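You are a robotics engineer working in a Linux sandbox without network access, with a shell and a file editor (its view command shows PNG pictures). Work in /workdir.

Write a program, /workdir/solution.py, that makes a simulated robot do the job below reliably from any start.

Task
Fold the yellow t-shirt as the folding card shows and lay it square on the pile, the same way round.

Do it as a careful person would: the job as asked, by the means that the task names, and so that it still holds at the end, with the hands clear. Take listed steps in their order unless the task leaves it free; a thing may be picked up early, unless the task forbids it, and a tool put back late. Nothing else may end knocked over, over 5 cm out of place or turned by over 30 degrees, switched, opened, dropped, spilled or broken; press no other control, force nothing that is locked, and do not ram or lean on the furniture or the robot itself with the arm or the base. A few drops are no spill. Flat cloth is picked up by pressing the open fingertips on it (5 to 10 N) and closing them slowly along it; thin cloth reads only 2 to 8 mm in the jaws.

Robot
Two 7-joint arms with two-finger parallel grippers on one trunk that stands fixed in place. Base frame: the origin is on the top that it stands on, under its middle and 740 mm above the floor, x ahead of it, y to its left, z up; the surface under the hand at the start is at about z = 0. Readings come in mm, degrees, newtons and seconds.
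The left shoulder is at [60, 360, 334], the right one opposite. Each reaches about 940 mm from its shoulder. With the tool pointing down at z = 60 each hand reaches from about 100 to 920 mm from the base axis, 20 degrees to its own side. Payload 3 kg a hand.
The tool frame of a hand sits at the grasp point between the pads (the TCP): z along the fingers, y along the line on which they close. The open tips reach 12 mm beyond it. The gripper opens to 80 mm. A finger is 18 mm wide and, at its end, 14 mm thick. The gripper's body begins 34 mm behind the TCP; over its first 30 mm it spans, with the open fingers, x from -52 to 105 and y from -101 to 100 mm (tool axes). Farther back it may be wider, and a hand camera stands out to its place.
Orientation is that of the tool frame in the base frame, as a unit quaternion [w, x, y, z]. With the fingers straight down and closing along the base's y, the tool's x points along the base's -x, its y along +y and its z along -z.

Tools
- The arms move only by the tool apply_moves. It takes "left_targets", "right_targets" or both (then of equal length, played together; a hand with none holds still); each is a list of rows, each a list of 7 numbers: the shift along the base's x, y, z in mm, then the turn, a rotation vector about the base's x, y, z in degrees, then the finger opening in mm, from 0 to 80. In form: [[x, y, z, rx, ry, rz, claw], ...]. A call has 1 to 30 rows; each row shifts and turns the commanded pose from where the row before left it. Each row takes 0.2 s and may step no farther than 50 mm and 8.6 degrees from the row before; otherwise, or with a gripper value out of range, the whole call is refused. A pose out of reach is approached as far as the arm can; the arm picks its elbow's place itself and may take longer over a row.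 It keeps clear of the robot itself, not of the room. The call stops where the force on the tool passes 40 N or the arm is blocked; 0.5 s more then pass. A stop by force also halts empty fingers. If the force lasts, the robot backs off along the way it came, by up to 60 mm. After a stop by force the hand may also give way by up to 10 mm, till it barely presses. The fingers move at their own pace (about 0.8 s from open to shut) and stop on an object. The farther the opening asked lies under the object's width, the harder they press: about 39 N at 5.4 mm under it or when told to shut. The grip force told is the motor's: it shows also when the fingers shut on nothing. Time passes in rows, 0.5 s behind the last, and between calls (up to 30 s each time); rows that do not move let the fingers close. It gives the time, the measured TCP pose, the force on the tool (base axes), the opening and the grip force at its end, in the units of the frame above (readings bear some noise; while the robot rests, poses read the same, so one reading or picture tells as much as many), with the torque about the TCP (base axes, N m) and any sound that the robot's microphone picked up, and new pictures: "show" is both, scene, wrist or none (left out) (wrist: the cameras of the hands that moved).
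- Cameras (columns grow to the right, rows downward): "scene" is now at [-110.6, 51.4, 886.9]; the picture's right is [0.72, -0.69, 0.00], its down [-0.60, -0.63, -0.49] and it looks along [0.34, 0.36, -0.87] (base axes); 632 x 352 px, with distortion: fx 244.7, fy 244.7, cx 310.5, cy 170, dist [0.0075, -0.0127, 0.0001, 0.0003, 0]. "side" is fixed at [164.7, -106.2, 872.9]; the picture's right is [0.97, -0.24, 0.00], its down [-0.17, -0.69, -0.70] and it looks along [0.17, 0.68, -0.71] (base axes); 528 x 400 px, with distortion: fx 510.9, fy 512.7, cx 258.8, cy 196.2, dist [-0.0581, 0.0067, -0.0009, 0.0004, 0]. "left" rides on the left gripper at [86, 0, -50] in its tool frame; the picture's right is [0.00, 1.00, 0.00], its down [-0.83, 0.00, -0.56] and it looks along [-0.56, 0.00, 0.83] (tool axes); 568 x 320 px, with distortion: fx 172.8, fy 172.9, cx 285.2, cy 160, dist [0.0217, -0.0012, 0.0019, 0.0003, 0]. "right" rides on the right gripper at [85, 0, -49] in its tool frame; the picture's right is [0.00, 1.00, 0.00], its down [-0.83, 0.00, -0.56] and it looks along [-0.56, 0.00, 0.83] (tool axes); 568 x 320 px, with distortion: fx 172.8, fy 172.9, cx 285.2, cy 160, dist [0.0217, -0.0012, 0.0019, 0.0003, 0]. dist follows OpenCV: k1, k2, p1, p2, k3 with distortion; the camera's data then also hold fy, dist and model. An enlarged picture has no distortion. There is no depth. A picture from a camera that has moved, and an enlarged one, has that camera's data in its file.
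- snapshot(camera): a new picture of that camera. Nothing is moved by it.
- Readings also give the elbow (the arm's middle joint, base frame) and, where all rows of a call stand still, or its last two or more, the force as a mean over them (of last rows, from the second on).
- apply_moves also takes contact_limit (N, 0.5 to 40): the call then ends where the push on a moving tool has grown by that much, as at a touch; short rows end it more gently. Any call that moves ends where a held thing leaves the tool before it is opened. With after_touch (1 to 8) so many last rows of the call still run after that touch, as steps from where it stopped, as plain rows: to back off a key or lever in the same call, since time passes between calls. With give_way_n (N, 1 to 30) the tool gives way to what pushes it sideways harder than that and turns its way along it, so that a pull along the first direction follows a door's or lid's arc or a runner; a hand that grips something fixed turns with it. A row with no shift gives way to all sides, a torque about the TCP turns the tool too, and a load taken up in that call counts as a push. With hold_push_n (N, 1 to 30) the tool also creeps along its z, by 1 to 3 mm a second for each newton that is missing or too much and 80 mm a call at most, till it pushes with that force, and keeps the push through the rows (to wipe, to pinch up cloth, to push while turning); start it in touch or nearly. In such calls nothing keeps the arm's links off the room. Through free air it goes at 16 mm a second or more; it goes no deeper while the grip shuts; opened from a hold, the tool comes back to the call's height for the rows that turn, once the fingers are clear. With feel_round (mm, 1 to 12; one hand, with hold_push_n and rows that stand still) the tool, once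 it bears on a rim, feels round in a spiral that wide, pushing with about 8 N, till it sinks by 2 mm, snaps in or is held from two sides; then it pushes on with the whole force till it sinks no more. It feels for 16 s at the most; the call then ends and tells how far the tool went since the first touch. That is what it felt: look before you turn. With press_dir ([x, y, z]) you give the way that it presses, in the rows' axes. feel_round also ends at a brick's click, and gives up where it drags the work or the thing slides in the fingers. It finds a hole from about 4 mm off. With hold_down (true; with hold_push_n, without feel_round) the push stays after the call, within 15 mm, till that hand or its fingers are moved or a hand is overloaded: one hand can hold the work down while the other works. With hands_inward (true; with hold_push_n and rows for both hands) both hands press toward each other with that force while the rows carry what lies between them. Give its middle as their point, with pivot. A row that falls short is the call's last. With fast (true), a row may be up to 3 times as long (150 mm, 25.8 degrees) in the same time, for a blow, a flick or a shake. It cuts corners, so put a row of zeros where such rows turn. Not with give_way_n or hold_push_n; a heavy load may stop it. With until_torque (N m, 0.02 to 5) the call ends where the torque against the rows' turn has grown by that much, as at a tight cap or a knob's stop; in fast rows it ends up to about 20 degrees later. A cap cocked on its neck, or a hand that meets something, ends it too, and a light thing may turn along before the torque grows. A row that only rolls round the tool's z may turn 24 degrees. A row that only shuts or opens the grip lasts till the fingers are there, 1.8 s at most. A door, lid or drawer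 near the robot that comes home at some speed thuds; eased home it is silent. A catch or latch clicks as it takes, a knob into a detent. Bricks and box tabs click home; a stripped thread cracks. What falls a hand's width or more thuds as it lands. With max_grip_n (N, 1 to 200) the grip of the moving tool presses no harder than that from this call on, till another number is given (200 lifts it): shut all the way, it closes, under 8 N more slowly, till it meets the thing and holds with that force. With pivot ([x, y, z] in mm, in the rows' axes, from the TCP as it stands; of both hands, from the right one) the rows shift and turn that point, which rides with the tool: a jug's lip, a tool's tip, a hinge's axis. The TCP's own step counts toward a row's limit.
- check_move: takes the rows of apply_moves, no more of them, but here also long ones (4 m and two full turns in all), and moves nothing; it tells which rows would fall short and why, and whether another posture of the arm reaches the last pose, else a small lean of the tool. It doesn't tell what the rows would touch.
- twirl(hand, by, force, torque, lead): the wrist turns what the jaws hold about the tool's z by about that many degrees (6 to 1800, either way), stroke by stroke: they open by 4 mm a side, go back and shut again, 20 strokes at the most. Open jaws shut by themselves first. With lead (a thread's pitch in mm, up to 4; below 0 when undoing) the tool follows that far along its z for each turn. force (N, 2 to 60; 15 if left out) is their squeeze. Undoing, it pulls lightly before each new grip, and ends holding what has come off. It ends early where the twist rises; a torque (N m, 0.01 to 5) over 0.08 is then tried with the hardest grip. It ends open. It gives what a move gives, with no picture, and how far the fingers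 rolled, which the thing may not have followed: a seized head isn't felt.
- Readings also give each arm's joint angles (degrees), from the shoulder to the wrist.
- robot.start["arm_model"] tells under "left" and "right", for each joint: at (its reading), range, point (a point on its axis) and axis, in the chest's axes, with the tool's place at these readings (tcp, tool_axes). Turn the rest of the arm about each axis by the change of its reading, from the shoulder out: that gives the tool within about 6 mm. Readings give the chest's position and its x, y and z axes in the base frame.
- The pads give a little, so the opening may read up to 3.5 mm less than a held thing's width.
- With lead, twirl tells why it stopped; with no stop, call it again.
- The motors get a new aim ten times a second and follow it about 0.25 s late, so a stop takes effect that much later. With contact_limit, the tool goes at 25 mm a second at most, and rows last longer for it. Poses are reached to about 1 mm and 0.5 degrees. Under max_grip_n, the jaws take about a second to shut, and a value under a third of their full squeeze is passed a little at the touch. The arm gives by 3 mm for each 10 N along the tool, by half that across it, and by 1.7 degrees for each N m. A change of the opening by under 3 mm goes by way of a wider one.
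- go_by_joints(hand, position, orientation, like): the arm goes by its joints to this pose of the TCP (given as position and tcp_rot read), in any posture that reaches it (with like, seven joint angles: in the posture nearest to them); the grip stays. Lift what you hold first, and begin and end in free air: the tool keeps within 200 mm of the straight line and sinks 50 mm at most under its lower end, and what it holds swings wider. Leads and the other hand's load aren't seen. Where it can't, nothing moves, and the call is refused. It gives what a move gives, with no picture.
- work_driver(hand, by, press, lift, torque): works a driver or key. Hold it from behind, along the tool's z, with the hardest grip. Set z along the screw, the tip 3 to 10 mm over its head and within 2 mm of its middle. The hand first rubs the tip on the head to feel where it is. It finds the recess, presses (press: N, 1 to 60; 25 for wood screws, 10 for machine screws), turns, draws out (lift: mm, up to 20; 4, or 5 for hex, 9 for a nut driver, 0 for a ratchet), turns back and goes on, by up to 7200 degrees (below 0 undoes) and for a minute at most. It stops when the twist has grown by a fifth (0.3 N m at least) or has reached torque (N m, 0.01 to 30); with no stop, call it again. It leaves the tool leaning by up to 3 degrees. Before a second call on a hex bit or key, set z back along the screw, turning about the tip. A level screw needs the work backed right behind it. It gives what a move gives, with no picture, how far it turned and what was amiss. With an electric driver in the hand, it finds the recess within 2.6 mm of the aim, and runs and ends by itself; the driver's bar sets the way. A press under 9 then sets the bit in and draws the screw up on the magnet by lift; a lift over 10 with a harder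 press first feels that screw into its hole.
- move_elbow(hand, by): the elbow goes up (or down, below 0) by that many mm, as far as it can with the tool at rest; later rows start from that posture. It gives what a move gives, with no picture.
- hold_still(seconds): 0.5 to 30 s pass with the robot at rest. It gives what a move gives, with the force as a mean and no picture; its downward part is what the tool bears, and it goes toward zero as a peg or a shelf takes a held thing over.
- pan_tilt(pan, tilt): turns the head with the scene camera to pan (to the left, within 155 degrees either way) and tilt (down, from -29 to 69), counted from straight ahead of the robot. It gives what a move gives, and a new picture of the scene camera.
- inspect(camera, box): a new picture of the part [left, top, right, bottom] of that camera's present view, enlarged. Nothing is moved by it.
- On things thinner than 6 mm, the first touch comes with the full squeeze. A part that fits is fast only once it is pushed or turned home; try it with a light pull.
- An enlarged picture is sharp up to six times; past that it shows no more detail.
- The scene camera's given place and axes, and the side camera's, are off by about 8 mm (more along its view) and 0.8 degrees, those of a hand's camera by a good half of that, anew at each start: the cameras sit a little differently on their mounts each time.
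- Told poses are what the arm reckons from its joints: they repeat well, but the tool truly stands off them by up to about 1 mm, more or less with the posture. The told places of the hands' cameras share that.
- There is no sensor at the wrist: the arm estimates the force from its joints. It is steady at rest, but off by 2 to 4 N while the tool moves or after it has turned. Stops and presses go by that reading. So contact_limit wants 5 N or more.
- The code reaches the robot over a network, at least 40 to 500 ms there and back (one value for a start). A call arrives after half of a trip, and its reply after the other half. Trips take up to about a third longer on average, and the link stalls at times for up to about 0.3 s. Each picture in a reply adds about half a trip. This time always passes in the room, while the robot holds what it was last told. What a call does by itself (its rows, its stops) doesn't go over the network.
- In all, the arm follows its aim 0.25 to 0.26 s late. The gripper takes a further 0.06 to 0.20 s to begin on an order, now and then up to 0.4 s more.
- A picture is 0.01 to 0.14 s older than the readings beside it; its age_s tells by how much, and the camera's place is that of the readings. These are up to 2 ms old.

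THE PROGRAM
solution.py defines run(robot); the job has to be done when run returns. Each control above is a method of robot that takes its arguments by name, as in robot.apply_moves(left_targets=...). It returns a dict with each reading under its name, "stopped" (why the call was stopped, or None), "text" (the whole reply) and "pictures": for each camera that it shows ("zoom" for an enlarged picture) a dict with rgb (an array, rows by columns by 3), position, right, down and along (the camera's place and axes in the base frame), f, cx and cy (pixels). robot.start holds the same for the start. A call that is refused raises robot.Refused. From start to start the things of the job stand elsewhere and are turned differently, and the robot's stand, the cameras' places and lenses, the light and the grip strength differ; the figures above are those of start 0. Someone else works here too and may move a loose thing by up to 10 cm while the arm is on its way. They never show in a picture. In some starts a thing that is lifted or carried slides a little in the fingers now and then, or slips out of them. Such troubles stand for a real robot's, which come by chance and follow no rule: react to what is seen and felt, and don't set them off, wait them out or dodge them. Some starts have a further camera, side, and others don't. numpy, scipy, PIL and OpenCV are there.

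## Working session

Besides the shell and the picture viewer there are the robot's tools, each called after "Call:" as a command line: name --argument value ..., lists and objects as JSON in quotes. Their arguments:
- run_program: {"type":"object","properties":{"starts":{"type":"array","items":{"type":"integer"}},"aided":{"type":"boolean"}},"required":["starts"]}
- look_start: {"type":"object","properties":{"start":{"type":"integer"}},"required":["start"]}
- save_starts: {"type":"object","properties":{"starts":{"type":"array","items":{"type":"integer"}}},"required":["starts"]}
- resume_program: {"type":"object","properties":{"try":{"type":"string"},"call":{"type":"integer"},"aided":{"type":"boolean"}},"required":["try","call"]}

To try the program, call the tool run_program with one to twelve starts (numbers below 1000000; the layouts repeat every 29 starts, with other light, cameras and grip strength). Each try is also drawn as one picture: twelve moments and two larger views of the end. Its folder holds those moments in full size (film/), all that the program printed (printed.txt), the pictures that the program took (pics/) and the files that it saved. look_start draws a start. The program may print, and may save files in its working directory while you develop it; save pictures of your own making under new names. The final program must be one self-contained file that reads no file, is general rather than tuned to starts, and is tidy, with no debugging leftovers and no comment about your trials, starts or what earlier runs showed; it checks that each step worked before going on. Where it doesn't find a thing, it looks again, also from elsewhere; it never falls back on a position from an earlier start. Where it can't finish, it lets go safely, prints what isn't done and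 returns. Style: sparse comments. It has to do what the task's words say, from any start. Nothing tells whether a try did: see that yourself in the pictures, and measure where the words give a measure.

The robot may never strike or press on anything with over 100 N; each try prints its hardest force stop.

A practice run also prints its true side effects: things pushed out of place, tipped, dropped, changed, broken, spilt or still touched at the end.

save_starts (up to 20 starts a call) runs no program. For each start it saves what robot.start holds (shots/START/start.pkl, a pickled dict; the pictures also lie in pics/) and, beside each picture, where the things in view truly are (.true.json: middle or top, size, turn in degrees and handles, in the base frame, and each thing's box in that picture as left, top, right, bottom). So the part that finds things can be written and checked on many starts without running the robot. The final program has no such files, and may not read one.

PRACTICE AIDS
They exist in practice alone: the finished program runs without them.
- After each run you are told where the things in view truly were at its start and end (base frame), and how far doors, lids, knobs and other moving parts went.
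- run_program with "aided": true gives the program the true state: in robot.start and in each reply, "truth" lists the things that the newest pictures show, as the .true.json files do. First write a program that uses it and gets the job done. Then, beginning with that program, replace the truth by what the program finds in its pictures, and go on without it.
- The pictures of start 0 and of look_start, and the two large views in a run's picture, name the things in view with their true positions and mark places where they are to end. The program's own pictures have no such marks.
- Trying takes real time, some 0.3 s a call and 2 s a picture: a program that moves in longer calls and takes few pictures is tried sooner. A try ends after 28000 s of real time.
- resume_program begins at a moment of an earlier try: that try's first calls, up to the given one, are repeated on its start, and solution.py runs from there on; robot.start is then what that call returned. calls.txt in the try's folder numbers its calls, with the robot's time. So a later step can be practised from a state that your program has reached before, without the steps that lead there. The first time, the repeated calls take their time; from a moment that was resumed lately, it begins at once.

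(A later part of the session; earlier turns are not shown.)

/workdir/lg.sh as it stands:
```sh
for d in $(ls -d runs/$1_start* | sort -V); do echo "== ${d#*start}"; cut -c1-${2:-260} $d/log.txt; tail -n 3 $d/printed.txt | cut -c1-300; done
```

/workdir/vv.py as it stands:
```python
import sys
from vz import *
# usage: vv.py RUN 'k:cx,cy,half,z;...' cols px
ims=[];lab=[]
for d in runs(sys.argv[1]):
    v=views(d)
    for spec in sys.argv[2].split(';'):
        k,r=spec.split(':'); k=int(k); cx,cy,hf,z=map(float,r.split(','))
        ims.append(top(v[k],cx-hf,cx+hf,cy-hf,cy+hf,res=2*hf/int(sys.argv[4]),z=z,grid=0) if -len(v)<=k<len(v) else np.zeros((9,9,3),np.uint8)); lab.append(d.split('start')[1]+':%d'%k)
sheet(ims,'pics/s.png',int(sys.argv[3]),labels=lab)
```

View /workdir/start0/pics/000_scene.png

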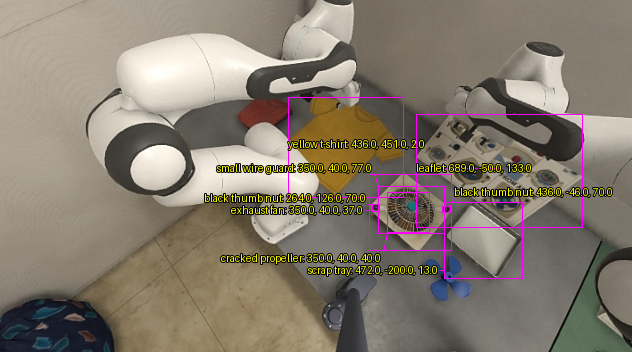

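```bash
cd /workdir; cat vz.py; ls pics; ls runs/014_start186 runs/014_start186/pics runs/014_start186/film; cat runs/014_start186/log.txt
```

```text
import sys
from dv import *
def runs(run):
    return sorted(glob.glob(f'runs/{run}_start*'),key=lambda d:int(d.split('start')[1]))
def views(d):
    out=[]
    for f in sorted(glob.glob(d+'/pics/*zoom.png')):
        p=load(f)
        if p['along'][2]<-0.97 and p['position'][2]>300 and p['f']<1500: out.append(p)
    return out
if __name__=='__main__':
    ims=[];lab=[]
    box=eval(sys.argv[4]) if len(sys.argv)>4 else (170,690,-270,270,2.1)
    for d in runs(sys.argv[1]):
        v=views(d)
        for k in map(int,sys.argv[2].split(',')):
            ims.append(top(v[k],*box[:4],res=box[4],z=8,grid=0) if k<len(v) else np.zeros((9,9,3),np.uint8)); lab.append(d.split('start')[1]+':%d'%k)
    sheet(ims,'pics/s.png',int(sys.argv[3]) if len(sys.argv)>3 else 6,labels=lab)
card.png
m0.png
m1.png
m2.png
s.png
t.png
t2.png
runs/014_start186:
calls.txt
film
film.png
log.txt
pics
printed.txt
solution.py

runs/014_start186/film:
00_0s.png
01_6s.png
02_6s.png
03_12s.png
04_12s.png
05_12s.png
06_21s.png
07_21s.png
08_26s.png
09_32s.png
10_32s.png
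11_32s.png

runs/014_start186/pics:
000_left.json
000_left.png
000_right.json
000_right.png
000_scene.json
000_scene.png
000_side.json
000_side.png
007_scene.json
007_scene.png
015_zoom.json
015_zoom.png
sideflip (0.5, 1)
  shut [(4.8, 12.6, 15.7), (2.9, 41.4, 14.2)] None
flipped 29.1 {'own_corners': [[182.0, -61.0, 13.0], [158.0, 116.0, 2.0], [479.0, 213.0, 1.0], [529.0, 18.0, 14.0]], 'neck': [600.0, 14.0, 2.0], 'top_z': 26.0}
```

View /workdir/runs/014_start186/film.png

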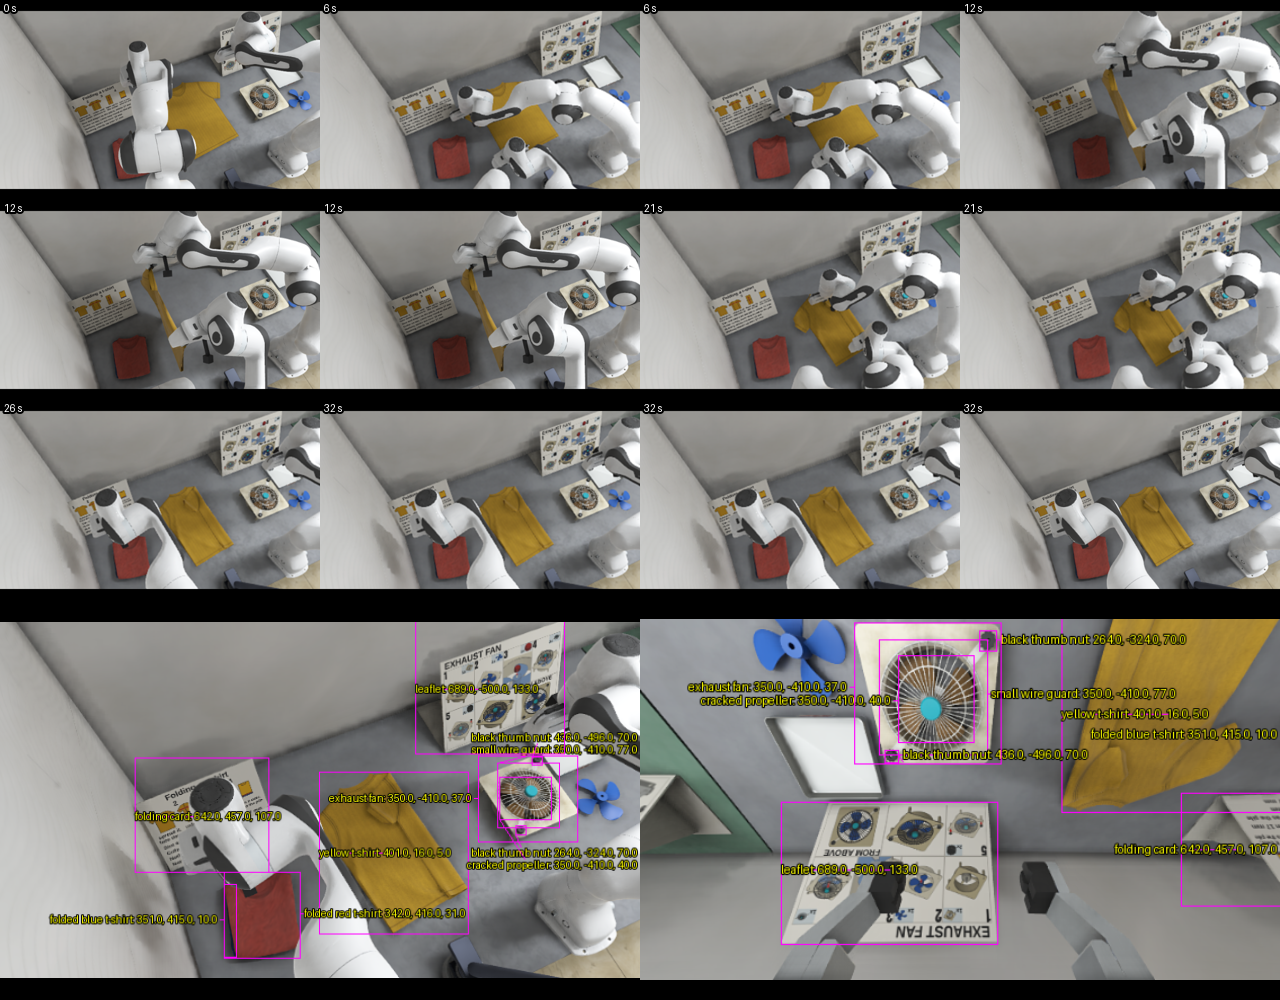

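```bash
cd /workdir; python vv.py 014 '0:430,0,330,3' 4 330; python lay.py 2>/dev/null | head -40
```

```text
{'yellow t-shirt': 29, 'leaflet': 27, 'black thumb nut': 53, 'small wire guard': 29, 'spinner nut': 15, 'cracked propeller': 29, 'exhaust fan': 29, 'scrap tray': 4, 'folded red t-shirt': 23, 'folded blue t-shirt': 22, 'folding card': 27}
```

View /workdir/pics/s.png

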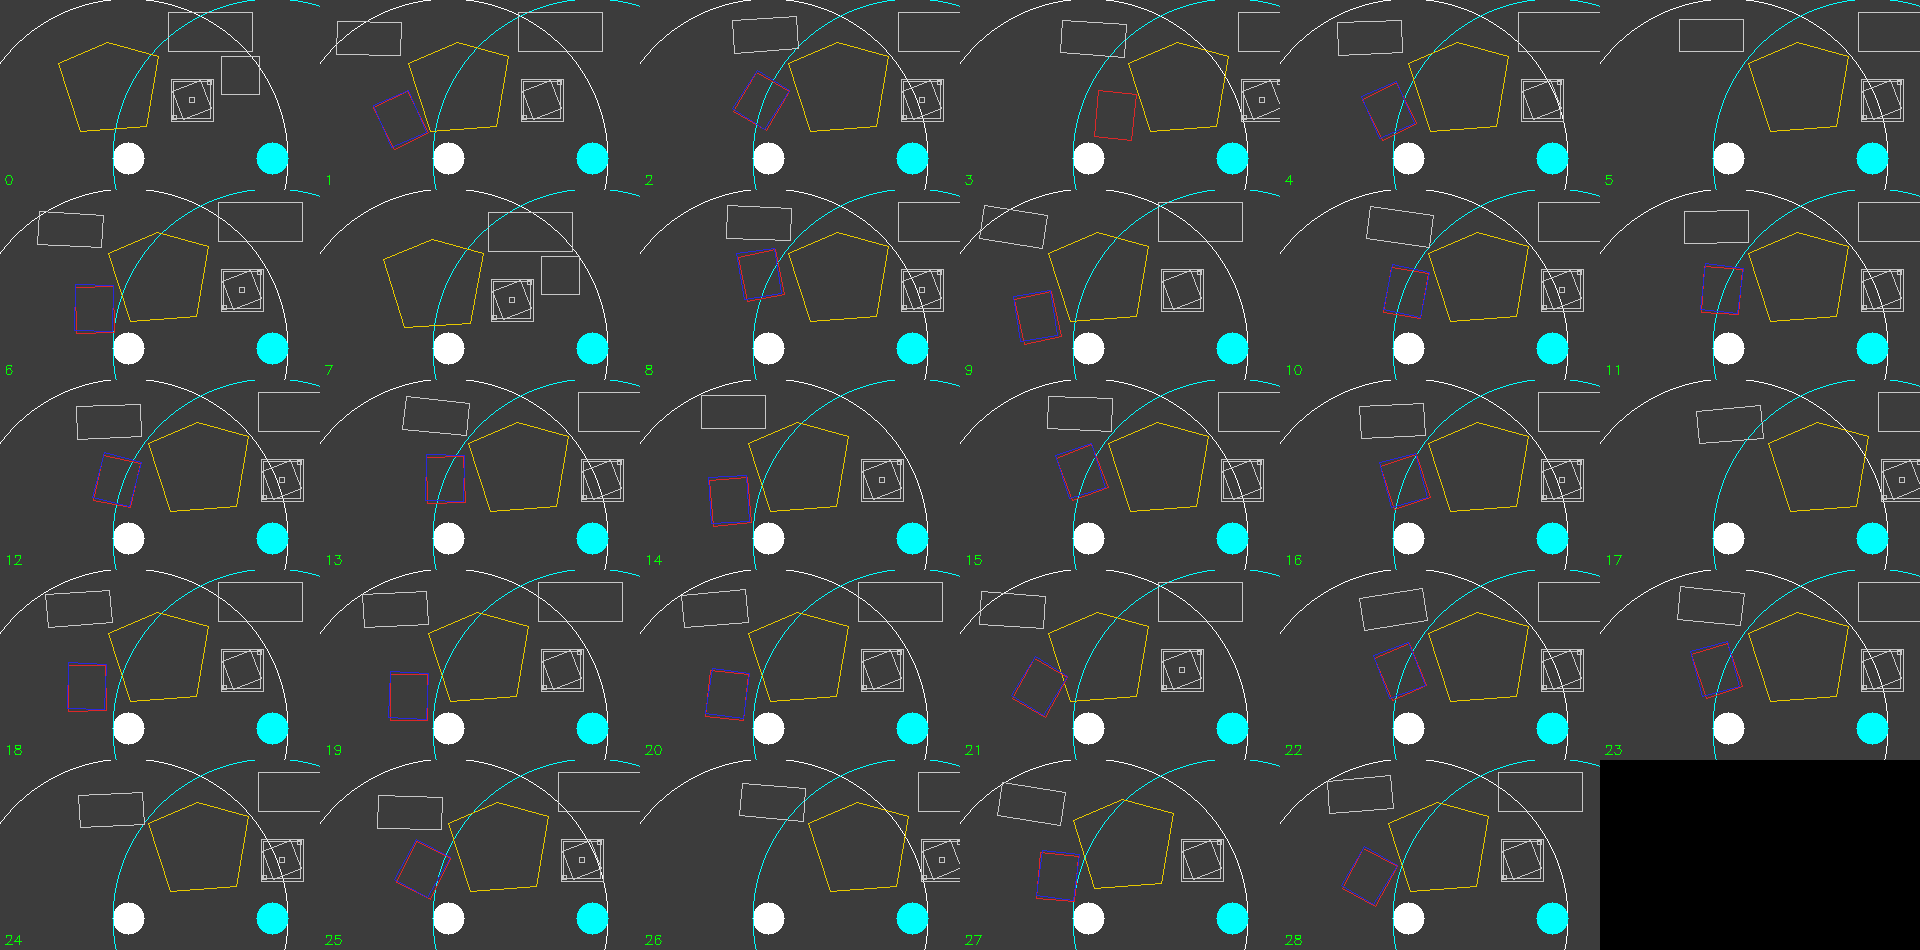

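View /workdir/pics/card.png

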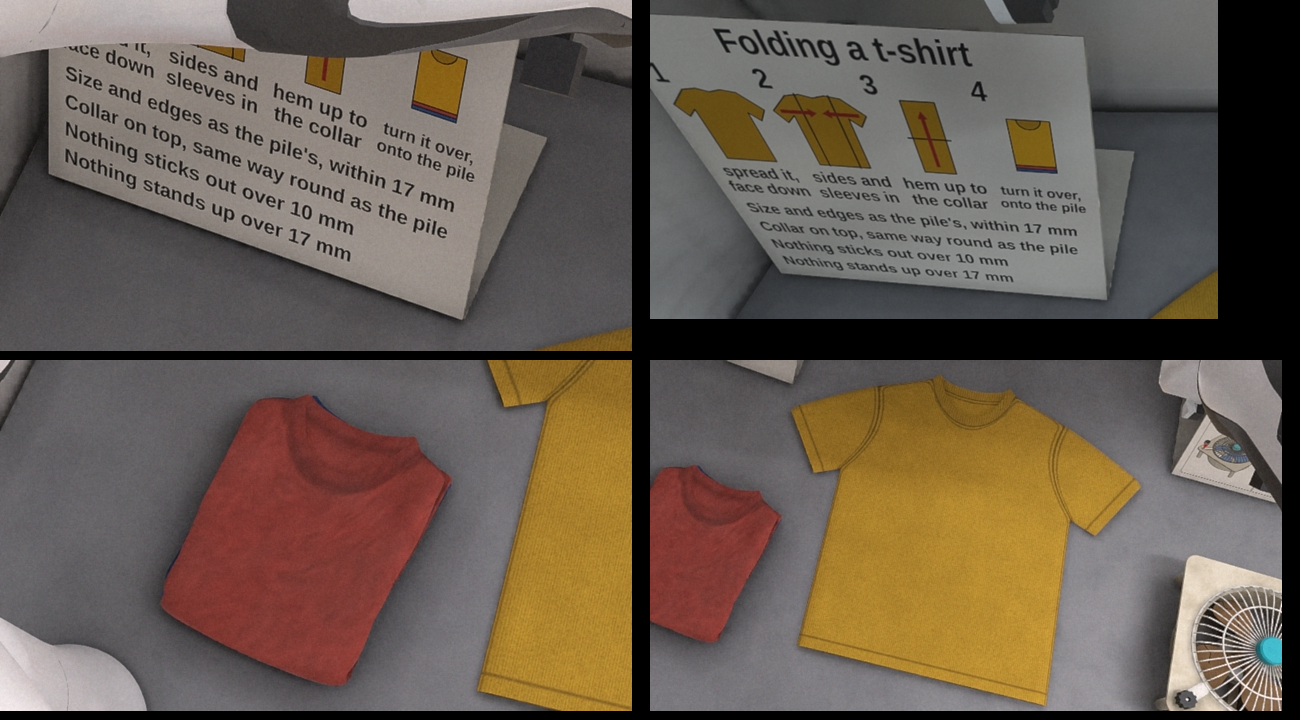

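```bash
cd /workdir; ./lg.sh 016 200 | grep -v shut | head -120; tail -60 runs/016_start41/solution.py
```

```text
== 12
{'f': 'sh', 't': 'side', 'd': 40}
left sleeve 20.4 {'own_corners': [[227.0, 105.0, 10.0], [217.0, -181.0, 2.0], [568.0, -243.0, 2.0], [544.0, -50.0, 16.0]], 'neck': [638.0, 15.0, 2.0], 'top_z': 29.0}
left hem 37.6 {'own_corners': [[202.0, 15.0, 13.0], [212.0, -188.0, 2.0], [567.0, -238.0, 2.0], [533.0, -45.0, 15.0]], 'neck': [624.0, 23.0, 2.0], 'top_z': 20.0}
   !! 53.7 ['right hand out of reach, approached as far as the arm can: row 4 (row 4: the arm would meet the other arm; short by 14.0 mm and 0.0 degrees)'] [0.2, 368.0, 654.9] [228.0, -153.0, 523.1]
right sleeve 56.5 {'own_corners': [[204.0, 14.0, 12.0], [255.0, -179.0, 2.0], [532.0, 42.0, 19.0], [535.0, -42.0, 17.0]], 'neck': [626.0, 18.0, 2.0], 'top_z': 26.0}
right hem 75.0 {'own_corners': [[200.0, 20.0, 12.0], [207.0, -64.0, 21.0], [529.0, 39.0, 19.0], [529.0, -44.0, 16.0]], 'neck': [622.0, 14.0, 2.0], 'top_z': 22.0}
halved 102.3 {'own_corners': [[197.0, 21.0, 11.0], [206.0, -60.0, 16.0], [328.0, -2.0, 5.0], [335.0, -41.0, 23.0]], 'neck': [232.0, -33.0, 6.0], 'top_z': 36.0}
box 209 198
   !! 114.0 ["left hand out of reach, approached as far as the arm can: row 1 (row 1: the arm would meet the robot's body; short by 11.0 mm and 0.0 degrees)"] [-89.0, 103.0, 468.1] [-2.9, -365.9, 655.
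placed 119.9 {'own_corners': [[198.0, 219.0, 13.0], [244.0, 156.0, 17.0], [321.0, 271.0, 4.0], [311.0, 269.0, 5.0]], 'neck': [248.0, 294.0, 10.0], 'top_z': 104.0}
== 41
{'f': 'sh', 't': 'side', 'd': 55}
left sleeve 20.9 {'own_corners': [[200.0, 33.0, 16.0], [217.0, -181.0, 2.0], [569.0, -243.0, 2.0], [541.0, -50.0, 16.0]], 'neck': [638.0, 15.0, 2.0], 'top_z': 24.0}
left hem 41.0 {'own_corners': [[211.0, 56.0, 15.0], [216.0, -153.0, 8.0], [561.0, -242.0, 3.0], [540.0, -50.0, 16.0]], 'neck': [637.0, 14.0, 2.0], 'top_z': 26.0}
   !! 59.6 ['right hand out of reach, approached as far as the arm can: row 4 (row 4: the arm would meet the other arm; short by 15.0 mm and 0.0 degrees)'] [1.0, 366.9, 654.9] [229.1, -154.0, 523.1]
right sleeve 62.5 {'own_corners': [[210.0, 55.0, 15.0], [222.0, -123.0, 6.0], [525.0, 43.0, 12.0], [538.0, -38.0, 17.0]], 'neck': [637.0, 10.0, 2.0], 'top_z': 26.0}
right hem 80.2 {'own_corners': [[207.0, 53.0, 17.0], [223.0, -97.0, 14.0], [525.0, 43.0, 12.0], [537.0, -38.0, 17.0]], 'neck': [637.0, 10.0, 2.0], 'top_z': 33.0}
halved 110.0 {'own_corners': [[209.0, 48.0, 18.0], [222.0, -98.0, 14.0], [331.0, -42.0, 5.0], [332.0, -61.0, 16.0]], 'neck': [239.0, -20.0, 6.0], 'top_z': 44.0}
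box 205 195
placed 130.4 {'own_corners': [[249.0, 472.0, 53.0], [221.0, 325.0, 12.0], [339.0, 346.0, 47.0], [329.0, 344.0, 64.0]], 'neck': [255.0, 424.0, 52.0], 'top_z': 88.0}
== 70
{'f': 'sh', 't': 'crease', 'd': 40}
left sleeve 22.8 {'own_corners': [[199.0, 32.0, 16.0], [217.0, -181.0, 2.0], [569.0, -243.0, 2.0], [540.0, -50.0, 18.0]], 'neck': [638.0, 15.0, 2.0], 'top_z': 23.0}
left hem 44.9 {'own_corners': [[214.0, 61.0, 18.0], [216.0, -153.0, 7.0], [561.0, -242.0, 3.0], [538.0, -50.0, 18.0]], 'neck': [637.0, 14.0, 2.0], 'top_z': 32.0}
   !! 63.6 ['right hand out of reach, approached as far as the arm can: row 4 (row 4: the arm would meet the other arm; short by 17.0 mm and 0.0 degrees)'] [-0.1, 366.9, 655.1] [227.0, -151.8, 522.0]
right sleeve 66.9 {'own_corners': [[213.0, 59.0, 18.0], [217.0, -121.0, 7.0], [524.0, 36.0, 12.0], [536.0, -37.0, 19.0]], 'neck': [637.0, 11.0, 2.0], 'top_z': 31.0}
right hem 86.6 {'own_corners': [[211.0, 55.0, 19.0], [223.0, -117.0, 6.0], [523.0, 35.0, 12.0], [535.0, -38.0, 19.0]], 'neck': [637.0, 11.0, 2.0], 'top_z': 31.0}
halved 117.6 {'own_corners': [[211.0, 49.0, 17.0], [223.0, -122.0, 7.0], [332.0, -1.0, 5.0], [358.0, -19.0, 10.0]], 'neck': [241.0, -7.0, 18.0], 'top_z': 45.0}
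box 203 210
   !! 131.3 ['left hand out of reach, approached as far as the arm can: row 19 (row 19: joint 4 at its end (1 is at the shoulder); short by 8.0 mm and 0.0 degrees)'] [-158.0, 116.8, 330.0] [-1.9, -364
   !! 133.0 ["left hand out of reach, approached as far as the arm can: row 1 (row 1: the arm would meet the robot's body; short by 13.0 mm and 0.0 degrees)"] [-158.0, 116.8, 330.0] [-1.9, -364.9, 655
placed 140.7 {'own_corners': [[184.0, 204.0, 18.0], [318.0, 86.0, 9.0], [307.0, 266.0, 5.0], [333.0, 268.0, 21.0]], 'neck': [243.0, 182.0, 20.0], 'top_z': 74.0}
== 99
{'f': 'sh', 't': 'crease', 'd': 55}
left sleeve 21.2 {'own_corners': [[226.0, 104.0, 9.0], [217.0, -181.0, 2.0], [568.0, -243.0, 2.0], [541.0, -52.0, 16.0]], 'neck': [638.0, 15.0, 2.0], 'top_z': 28.0}
left hem 39.8 {'own_corners': [[204.0, 16.0, 14.0], [214.0, -189.0, 2.0], [569.0, -239.0, 2.0], [533.0, -49.0, 16.0]], 'neck': [626.0, 23.0, 2.0], 'top_z': 21.0}
   !! 56.9 ['right hand out of reach, approached as far as the arm can: row 4 (row 4: the arm would meet the other arm; short by 15.0 mm and 0.0 degrees)'] [1.1, 367.0, 655.1] [227.1, -152.9, 524.1]
right sleeve 59.8 {'own_corners': [[204.0, 15.0, 14.0], [259.0, -180.0, 2.0], [540.0, 47.0, 14.0], [532.0, -39.0, 19.0]], 'neck': [626.0, 22.0, 2.0], 'top_z': 26.0}
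right hem 78.7 {'own_corners': [[202.0, 19.0, 14.0], [216.0, -73.0, 19.0], [537.0, 45.0, 15.0], [527.0, -40.0, 19.0]], 'neck': [624.0, 19.0, 2.0], 'top_z': 23.0}
halved 107.6 {'own_corners': [[207.0, 11.0, 11.0], [222.0, -77.0, 17.0], [305.0, -6.0, 5.0], [320.0, -67.0, 15.0]], 'neck': [220.0, -15.0, 6.0], 'top_z': 34.0}
box 209 191
   !! 120.5 ['left hand out of reach, approached as far as the arm can: row 18 (row 18: joint 4 at its end (1 is at the shoulder); short by 7.0 mm and 0.0 degrees)'] [-172.9, 131.1, 341.9] [-2.9, -364
   !! 121.7 ["left hand out of reach, approached as far as the arm can: row 2 (row 2: the arm would meet the robot's body; short by 9.0 mm and 0.0 degrees)"] [-156.9, 116.1, 347.0] [-2.9, -364.9, 654.
placed 128.9 {'own_corners': [[207.0, 209.0, 12.0], [267.0, 150.0, 18.0], [301.0, 270.0, 5.0], [352.0, 229.0, 12.0]], 'neck': [239.0, 210.0, 6.0], 'top_z': 81.0}
== 128
{'f': 'sh', 't': 'corner', 'd': 55}
left sleeve 23.6 {'own_corners': [[200.0, 33.0, 16.0], [217.0, -181.0, 2.0], [568.0, -243.0, 2.0], [541.0, -51.0, 15.0]], 'neck': [638.0, 15.0, 2.0], 'top_z': 23.0}
left hem 46.4 {'own_corners': [[211.0, 60.0, 15.0], [216.0, -154.0, 10.0], [561.0, -242.0, 3.0], [540.0, -51.0, 15.0]], 'neck': [637.0, 14.0, 2.0], 'top_z': 26.0}
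   !! 81.6 ['right hand out of reach, approached as far as the arm can: row 4 (row 4: the arm would meet the other arm; short by 12.0 mm and 0.0 degrees)'] [0.9, 368.1, 655.0] [226.9, -156.9, 528.1]
right sleeve 85.0 {'own_corners': [[210.0, 58.0, 15.0], [222.0, -126.0, 7.0], [543.0, 39.0, 17.0], [540.0, -48.0, 14.0]], 'neck': [637.0, 14.0, 2.0], 'top_z': 26.0}
right hem 105.4 {'own_corners': [[209.0, 58.0, 16.0], [229.0, -75.0, 22.0], [543.0, 39.0, 17.0], [540.0, -48.0, 14.0]], 'neck': [637.0, 14.0, 2.0], 'top_z': 40.0}
halved 137.9 {'own_corners': [[209.0, 56.0, 17.0], [229.0, -70.0, 19.0], [338.0, -79.0, 9.0], [341.0, -54.0, 22.0]], 'neck': [243.0, -15.0, 7.0], 'top_z': 37.0}
box 210 211
   !! 151.5 ["left hand out of reach, approached as far as the arm can: row 18 (row 18: the arm would meet the robot's body; short by 17.0 mm and 1.0 degrees)"] [-113.9, 91.2, 400.0] [-2.9, -365.0, 65
   !! 153.0 ["left hand out of reach, approached as far as the arm can: row 1 (row 1: the arm would meet the robot's body; short by 4.0 mm and 0.0 degrees)"] [-99.9, 84.0, 403.1] [-2.9, -365.0, 653.9]
placed 160.3 {'own_corners': [[185.0, 288.0, 18.0], [251.0, 176.0, 19.0], [352.0, 211.0, 9.0], [347.0, 234.0, 20.0]], 'neck': [240.0, 229.0, 6.0], 'top_z': 86.0}
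== 157
{'f': 'sh', 't': 'side', 'd': 28}
left sleeve 20.1 {'own_corners': [[200.0, 32.0, 16.0], [217.0, -181.0, 2.0], [568.0, -243.0, 2.0], [544.0, -50.0, 13.0]], 'neck': [638.0, 15.0, 2.0], 'top_z': 23.0}
left hem 40.1 {'own_corners': [[211.0, 54.0, 16.0], [215.0, -151.0, 5.0], [559.0, -242.0, 2.0], [542.0, -50.0, 13.0]], 'neck': [637.0, 13.0, 2.0], 'top_z': 31.0}
   !! 57.0 ['right hand out of reach, approached as far as the arm can: row 4 (row 4: the arm would meet the other arm; short by 14.0 mm and 0.0 degrees)'] [-0.1, 366.9, 654.9] [226.7, -153.0, 523.0]
right sleeve 59.9 {'own_corners': [[211.0, 52.0, 16.0], [215.0, -119.0, 6.0], [529.0, 47.0, 19.0], [540.0, -46.0, 16.0]], 'neck': [637.0, 7.0, 2.0], 'top_z': 31.0}
right hem 77.4 {'own_corners': [[209.0, 51.0, 16.0], [219.0, -97.0, 11.0], [528.0, 47.0, 19.0], [540.0, -46.0, 16.0]], 'neck': [637.0, 6.0, 2.0], 'top_z': 34.0}
   !! 97.8 ["right hand out of reach, approached as far as the arm can: row 4 (row 4: the arm would meet the robot's body; short by 21.0 mm and 0.0 degrees)"] [-11.0, 409.1, 649.1] [95.0, -462.0, 641.
halved 106.0 {'own_corners': [[214.0, 47.0, 15.0], [221.0, -97.0, 12.0], [352.0, -107.0, 14.0], [364.0, 5.0, 10.0]], 'neck': [239.0, -17.0, 6.0], 'top_z': 44.0}
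box 204 205
placed 126.2 {'own_corners': [[202.0, 276.0, 12.0], [317.0, 164.0, 13.0], [371.0, 231.0, 13.0], [288.0, 375.0, 58.0]], 'neck': [251.0, 426.0, 43.0], 'top_z': 75.0}
== 186
{'f': 'hem', 't': 'side', 'd': 40}
left sleeve 21.4 {'own_corners': [[200.0, 31.0, 14.0], [217.0, -181.0, 2.0], [568.0, -243.0, 2.0], [542.0, -49.0, 16.0]], 'neck': [638.0, 15.0, 2.0], 'top_z': 23.0}
left hem 41.7 {'own_corners': [[214.0, 52.0, 13.0], [216.0, -154.0, 8.0], [561.0, -242.0, 3.0], [541.0, -49.0, 16.0]], 'neck': [637.0, 14.0, 2.0], 'top_z': 31.0}
   !! 60.5 ['right hand out of reach, approached as far as the arm can: row 4 (row 4: the arm would meet the other arm; short by 17.0 mm and 0.0 degrees)'] [-0.1, 368.0, 655.2] [226.9, -152.0, 522.1]
right sleeve 63.5 {'own_corners': [[213.0, 51.0, 13.0], [222.0, -123.0, 6.0], [535.0, 45.0, 16.0], [540.0, -40.0, 17.0]], 'neck': [637.0, 13.0, 2.0], 'top_z': 31.0}
right hem 81.5 {'own_corners': [[212.0, 50.0, 13.0], [223.0, -97.0, 12.0], [534.0, 45.0, 16.0], [540.0, -41.0, 17.0]], 'neck': [637.0, 13.0, 2.0], 'top_z': 31.0}
halved 110.6 {'own_corners': [[612.0, 90.0, 18.0], [606.0, -79.0, 27.0], [540.0, 50.0, 10.0], [538.0, -44.0, 13.0]], 'neck': [635.0, 13.0, 2.0], 'top_z': 46.0}
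box 214 200
placed 132.4 {'own_corners': [[413.0, 284.0, 11.0], [432.0, 489.0, 43.0], [341.0, 367.0, 59.0], [332.0, 271.0, 15.0]], 'neck': [434.0, 358.0, 43.0], 'top_z': 85.0}
== 215
{'f': 'hem', 't': 'side', 'd': 55}
left sleeve 20.4 {'own_corners': [[202.0, 26.0, 18.0], [217.0, -181.0, 2.0], [569.0, -243.0, 2.0], [543.0, -52.0, 15.0]], 'neck': [638.0, 15.0, 2.0], 'top_z': 20.0}
left hem 41.0 {'own_corners': [[213.0, 64.0, 15.0], [211.0, -141.0, 5.0], [547.0, -241.0, 3.0], [536.0, -52.0, 15.0]], 'neck': [634.0, 11.0, 2.0], 'top_z': 29.0}
   !! 71.9 ['right hand out of reach, approached as far as the arm can: row 4 (row 4: the arm would meet the other arm; short by 13.0 mm and 0.0 degrees)'] [-0.1, 368.0, 655.1] [226.0, -156.1, 528.1]
right sleeve 74.8 {'own_corners': [[213.0, 63.0, 15.0], [210.0, -117.0, 7.0], [542.0, 27.0, 13.0], [535.0, -51.0, 17.0]], 'neck': [634.0, 5.0, 2.0], 'top_z': 29.0}
right hem 92.4 {'own_corners': [[210.0, 62.0, 15.0], [225.0, -101.0, 8.0], [541.0, 27.0, 14.0], [535.0, -51.0, 16.0]], 'neck': [634.0, 5.0, 2.0], 'top_z': 33.0}
halved 121.0 {'own_corners': [[609.0, 89.0, 20.0], [623.0, -73.0, 25.0], [543.0, 27.0, 10.0], [535.0, -54.0, 11.0]], 'neck': [634.0, 5.0, 2.0], 'top_z': 44.0}
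box 211 209
placed 141.9 {'own_corners': [[428.0, 287.0, 2.0], [421.0, 478.0, 43.0], [366.0, 397.0, 56.0], [345.0, 266.0, 37.0]], 'neck': [441.0, 351.0, 43.0], 'top_z': 106.0}
== 244
{'f': 'hem', 't': 'crease', 'd': 40}
left sleeve 21.3 {'own_corners': [[201.0, 27.0, 18.0], [217.0, -182.0, 2.0], [568.0, -243.0, 2.0], [544.0, -57.0, 12.0]], 'neck': [638.0, 15.0, 2.0], 'top_z': 20.0}
left hem 41.4 {'own_corners': [[214.0, 60.0, 18.0], [198.0, -146.0, 2.0], [544.0, -242.0, 2.0], [535.0, -56.0, 12.0]], 'neck': [632.0, 10.0, 2.0], 'top_z': 29.0}
   !! 72.1 ['right hand out of reach, approached as far as the arm can: row 4 (row 4: the arm would meet the other arm; short by 12.0 mm and 0.0 degrees)'] [0.1, 368.0, 655.0] [224.0, -155.1, 527.8]
right sleeve 75.1 {'own_corners': [[211.0, 53.0, 13.0], [233.0, -160.0, 6.0], [535.0, 26.0, 19.0], [535.0, -56.0, 14.0]], 'neck': [634.0, 2.0, 2.0], 'top_z': 32.0}
right hem 93.1 {'own_corners': [[211.0, 52.0, 13.0], [220.0, -63.0, 12.0], [535.0, 26.0, 19.0], [535.0, -56.0, 13.0]], 'neck': [634.0, 2.0, 2.0], 'top_z': 25.0}
halved 121.9 {'own_corners': [[611.0, 88.0, 13.0], [623.0, -44.0, 7.0], [541.0, 31.0, 13.0], [536.0, -57.0, 10.0]], 'neck': [634.0, 2.0, 2.0], 'top_z': 36.0}
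box 217 212
   !! 136.8 ["left hand out of reach, approached as far as the arm can: row 1 (row 1: the arm would meet the robot's body; short by 22.0 mm and 1.0 degrees)"] [-111.1, 113.0, 462.0] [-2.9, -364.0, 654
   !! 137.7 ["left hand out of reach, approached as far as the arm can: row 1 (row 1: the arm would meet the robot's body; short by 15.0 mm and 0.0 degrees)"] [-110.0, 113.0, 462.0] [-2.9, -364.0, 654
placed 145.2 {'own_corners': [[345.0, 420.0, 43.0], [353.0, 350.0, 43.0], [325.0, 365.0, 43.0], [289.0, 311.0, 41.0]], 'neck': [285.0, 319.0, 28.0], 'top_z': 145.0}
== 273
{'f': 'hem', 't': 'crease', 'd': 55}
left sleeve 22.4 {'own_corners': [[227.0, 106.0, 11.0], [217.0, -180.0, 2.0], [569.0, -242.0, 2.0], [545.0, -51.0, 17.0]], 'neck': [638.0, 16.0, 2.0], 'top_z': 28.0}
left hem 41.8 {'own_corners': [[204.0, 20.0, 18.0], [215.0, -189.0, 2.0], [570.0, -237.0, 2.0], [533.0, -48.0, 14.0]], 'neck': [626.0, 24.0, 2.0], 'top_z': 24.0}
   !! 60.9 ['right hand out of reach, approached as far as the arm can: row 4 (row 4: the arm would meet the other arm; short by 17.0 mm and 0.0 degrees)'] [0.2, 367.2, 655.1] [227.9, -153.9, 523.1]
right sleeve 64.3 {'own_corners': [[205.0, 20.0, 18.0], [259.0, -179.0, 2.0], [539.0, 49.0, 15.0], [532.0, -41.0, 19.0]], 'neck': [627.0, 20.0, 2.0], 'top_z': 26.0}
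right hem 84.5 {'own_corners': [[205.0, 20.0, 18.0], [213.0, -70.0, 19.0], [539.0, 48.0, 15.0], [531.0, -41.0, 19.0]], 'neck': [627.0, 20.0, 2.0], 'top_z': 24.0}
halved 116.2 {'own_corners': [[616.0, 48.0, 5.0], [614.0, -51.0, 9.0], [541.0, 49.0, 10.0], [528.0, -43.0, 14.0]], 'neck': [622.0, 23.0, 2.0], 'top_z': 48.0}
box 210 190
   !! 132.7 ['stopped in row 29 (left hand): the arm was blocked (forearm on something outside); the commanded pose is now the measured one'] [-123.1, 515.2, 556.0] [-3.1, -365.0, 655.1]
   !! 134.3 ['stopped in row 1 (left hand): the arm was blocked (forearm on something outside); the commanded pose is now the measured one'] [-123.1, 515.2, 556.0] [-3.1, -365.0, 655.1]
   !! 137.2 ['stopped in row 2 (left hand): the arm was blocked (forearm on something outside); the commanded pose is now the measured one'] [-124.2, 515.0, 555.2] [-3.1, -365.0, 655.1]
placed 140.6 {'own_corners': [[332.0, 395.0, 43.0], [330.0, 319.0, 21.0], [316.0, 376.0, 55.0], [294.0, 304.0, 25.0]], 'neck': [264.0, 364.0, 43.0], 'top_z': 132.0}
== 302
{'f': 'hem', 't': 'collar', 'd': 50}
left sleeve 23.6 {'own_corners': [[225.0, 102.0, 11.0], [217.0, -182.0, 2.0], [568.0, -243.0, 2.0], [544.0, -55.0, 13.0]], 'neck': [638.0, 15.0, 2.0], 'top_z': 28.0}
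left hem 43.8 {'own_corners': [[204.0, 30.0, 16.0], [214.0, -185.0, 2.0], [568.0, -240.0, 2.0], [536.0, -51.0, 13.0]], 'neck': [629.0, 21.0, 2.0], 'top_z': 24.0}
   !! 62.8 ['right hand out of reach, approached as far as the arm can: row 4 (row 4: the arm would meet the other arm; short by 15.0 mm and 0.0 degrees)'] [0.0, 367.9, 655.0] [228.0, -153.9, 524.0]
right sleeve 66.2 {'own_corners': [[204.0, 29.0, 16.0], [261.0, -174.0, 2.0], [537.0, 63.0, 16.0], [534.0, -37.0, 17.0]], 'neck': [629.0, 19.0, 2.0], 'top_z': 26.0}
right hem 86.5 {'own_corners': [[201.0, 35.0, 16.0], [206.0, -62.0, 22.0], [529.0, 58.0, 16.0], [527.0, -43.0, 17.0]], 'neck': [626.0, 14.0, 2.0], 'top_z': 24.0}
    """yellow pixels of the last zoom on the plane z"""
    p = b.r.inspect(camera=h, box=[170, 25, 400, 225])['pictures']['zoom']
    im = p['rgb'].astype(float); m = (im[..., 0] > 1.7 * im[..., 2] + 10) & (im[..., 1] > .55 * im[..., 0]) & (im[..., 0] > 50)
    import cv2
    n, lab, st, _ = cv2.connectedComponentsWithStats(m.astype(np.uint8)); m = lab == 1 + np.argmax(st[1:, 4])
    v, u = np.nonzero(m)
    d = np.outer((u - p['cx']) / p['f'], p['right']) + np.outer((v - p['cy']) / p['f'], p['down']) + p['along']
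    return (p['position'] + d * ((10 - p['position'][2]) / d[:, 2:3]))[:, :2]

def run(robot):
    global O, U, V0
    b = Bot(robot)
    i = ST.index(start_id(robot))
    park(b)
    c = [dict(f='sh', t='side', d=40), dict(f='sh', t='side', d=55), dict(f='sh', t='crease', d=40), dict(f='sh', t='crease', d=55), dict(f='sh', t='corner', d=55), dict(f='sh', t='side', d=28),
         dict(f='hem', t='side', d=40), dict(f='hem', t='side', d=55), dict(f='hem', t='crease', d=40), dict(f='hem', t='crease', d=55), dict(f='hem', t='collar', d=50), dict(f='hem', t='corner', d=55)][i]
    note(c)
    t = sides(b)
    oc = np.array(t['own_corners'])[:, :2]; neck = np.array(t['neck'][:2])
    U = dirv(4.1); V0 = dirv(94.1); L = 428; O = neck - U * L
    if c['f'] == 'hem':
        G = {h: dict(e=W(0, S[h] * 76), n=-U, yaw=yaw_for(U, -90 * S[h]), depth=36, gap=44) for h in H}
        A = firm(b, G)
        cc = {h: dict(z=55, lean=25, dyaw=0) for h in A}; cc['rel'] = 'plain'
        fold2(b, A, {h: mirror(A[h], O + U * (L / 2 - 3), U) for h in A}, cc)
    else:
        G = {h: dict(e=W(L, S[h] * 76), n=U, yaw=yaw_for(U, -90 * S[h]), depth=36, gap=44) for h in H}
        A = firm(b, G)
        cc = {h: dict(z=62, lean=[25, 35][i % 2], dyaw=0) for h in A}; cc['rel'] = 'plain'
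        fold2(b, A, {h: mirror(A[h], O + U * (L / 2 + 6), U) for h in A}, cc)
    park(b)
    t = peek(b, 'halved')
    P = outline(b, 'left'); u = (P - O) @ U; v = (P - O) @ V0
    u0, u1, v0, v1 = *np.percentile(u, [1, 99]), *np.percentile(v, [1, 99]); um, vm = (u0 + u1) / 2, (v0 + v1) / 2
    note('box', round(u1 - u0), round(v1 - v0))
    flip = c['f'] == 'hem'
    cu = u0 if flip else u1; cn = -U if flip else U
    e, n = {'side': (W(um, v0 if flip else v1), -V0 if flip else V0), 'crease': (W(cu, vm), cn), 'collar': (W(u1, vm), U), 'corner': (W(cu, v1), un(cn + V0))}[c['t']]
    yaw = yaw_for(n, -45)
    A = firm(b, {'left': dict(e=e, n=n, yaw=yaw, depth=c['d'], gap=c['d'] + 10, lean=8, z=34)})['left']
    b.r.inspect(camera='left', box=[185, 120, 385, 275])
    ext = np.linalg.norm(e - W(um, vm)); pc = np.array([342., 416]); ang = np.degrees(np.arctan2(n[1], n[0]))
    if not flip:
        # drag, leading edge raised
        goal = {'side': 78, 'crease': -12, 'corner': 28}[c['t']]; D = dirv(goal); dy = goal - ang
        end = pc + D * (ext - c['d'] * .8)
        b.path('left', [(P3(A + n * 10, 90), down(yaw)), (P3(end - D * 170, 150), down(yaw + dy))], step=20)
        b.r.snapshot(camera='scene')
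        b.path('left', [(P3(end - D * 40, 120), None), (P3(end, 80), None)], step=15)
    else:
        goal = {'side': 78, 'crease': -12, 'collar': -12, 'corner': 28}[c['t']]; D = dirv(goal); dy = (goal + 180 - ang + 180) % 360 - 180
        if yaw + dy > 100: dy -= 360
        if yaw + dy < -200: dy += 360
        end = pc + D * (ext - c['d'] * .8); hgt = 2 * ext - c['d'] * .8 + 54; ax = np.array([-D[1], D[0], 0])
        b.path('left', [(P3(A - n * 20, 90), down(yaw)), (P3(A - n * ext, hgt - 20), None), (P3(pc * .6 + A * .4, hgt + 40), down(yaw + dy / 2)), (P3(pc - D * (ext - 10), hgt + 20), down(yaw + dy))], step=25)
        b.r.snapshot(camera='scene')
        b.path('left', [(P3(pc - D * (ext - 15), hgt - 15), None), (P3(pc, hgt / 2 + 65), down(yaw + dy, ax * 10)), (P3(end, 105), down(yaw + dy, ax * (15 if c['t'] == 'side' else 30)))], step=18)
    b.grip('left', [80, 80])
    b.go('left', b.pose('left')[0] + [0, 0, 70])
    t = peek(b, 'placed', 'left', y=400, x=440)
```

```bash
cd /workdir; python vv.py 016 '4:420,0,260,20' 6 260
```

```text
(no output)
```

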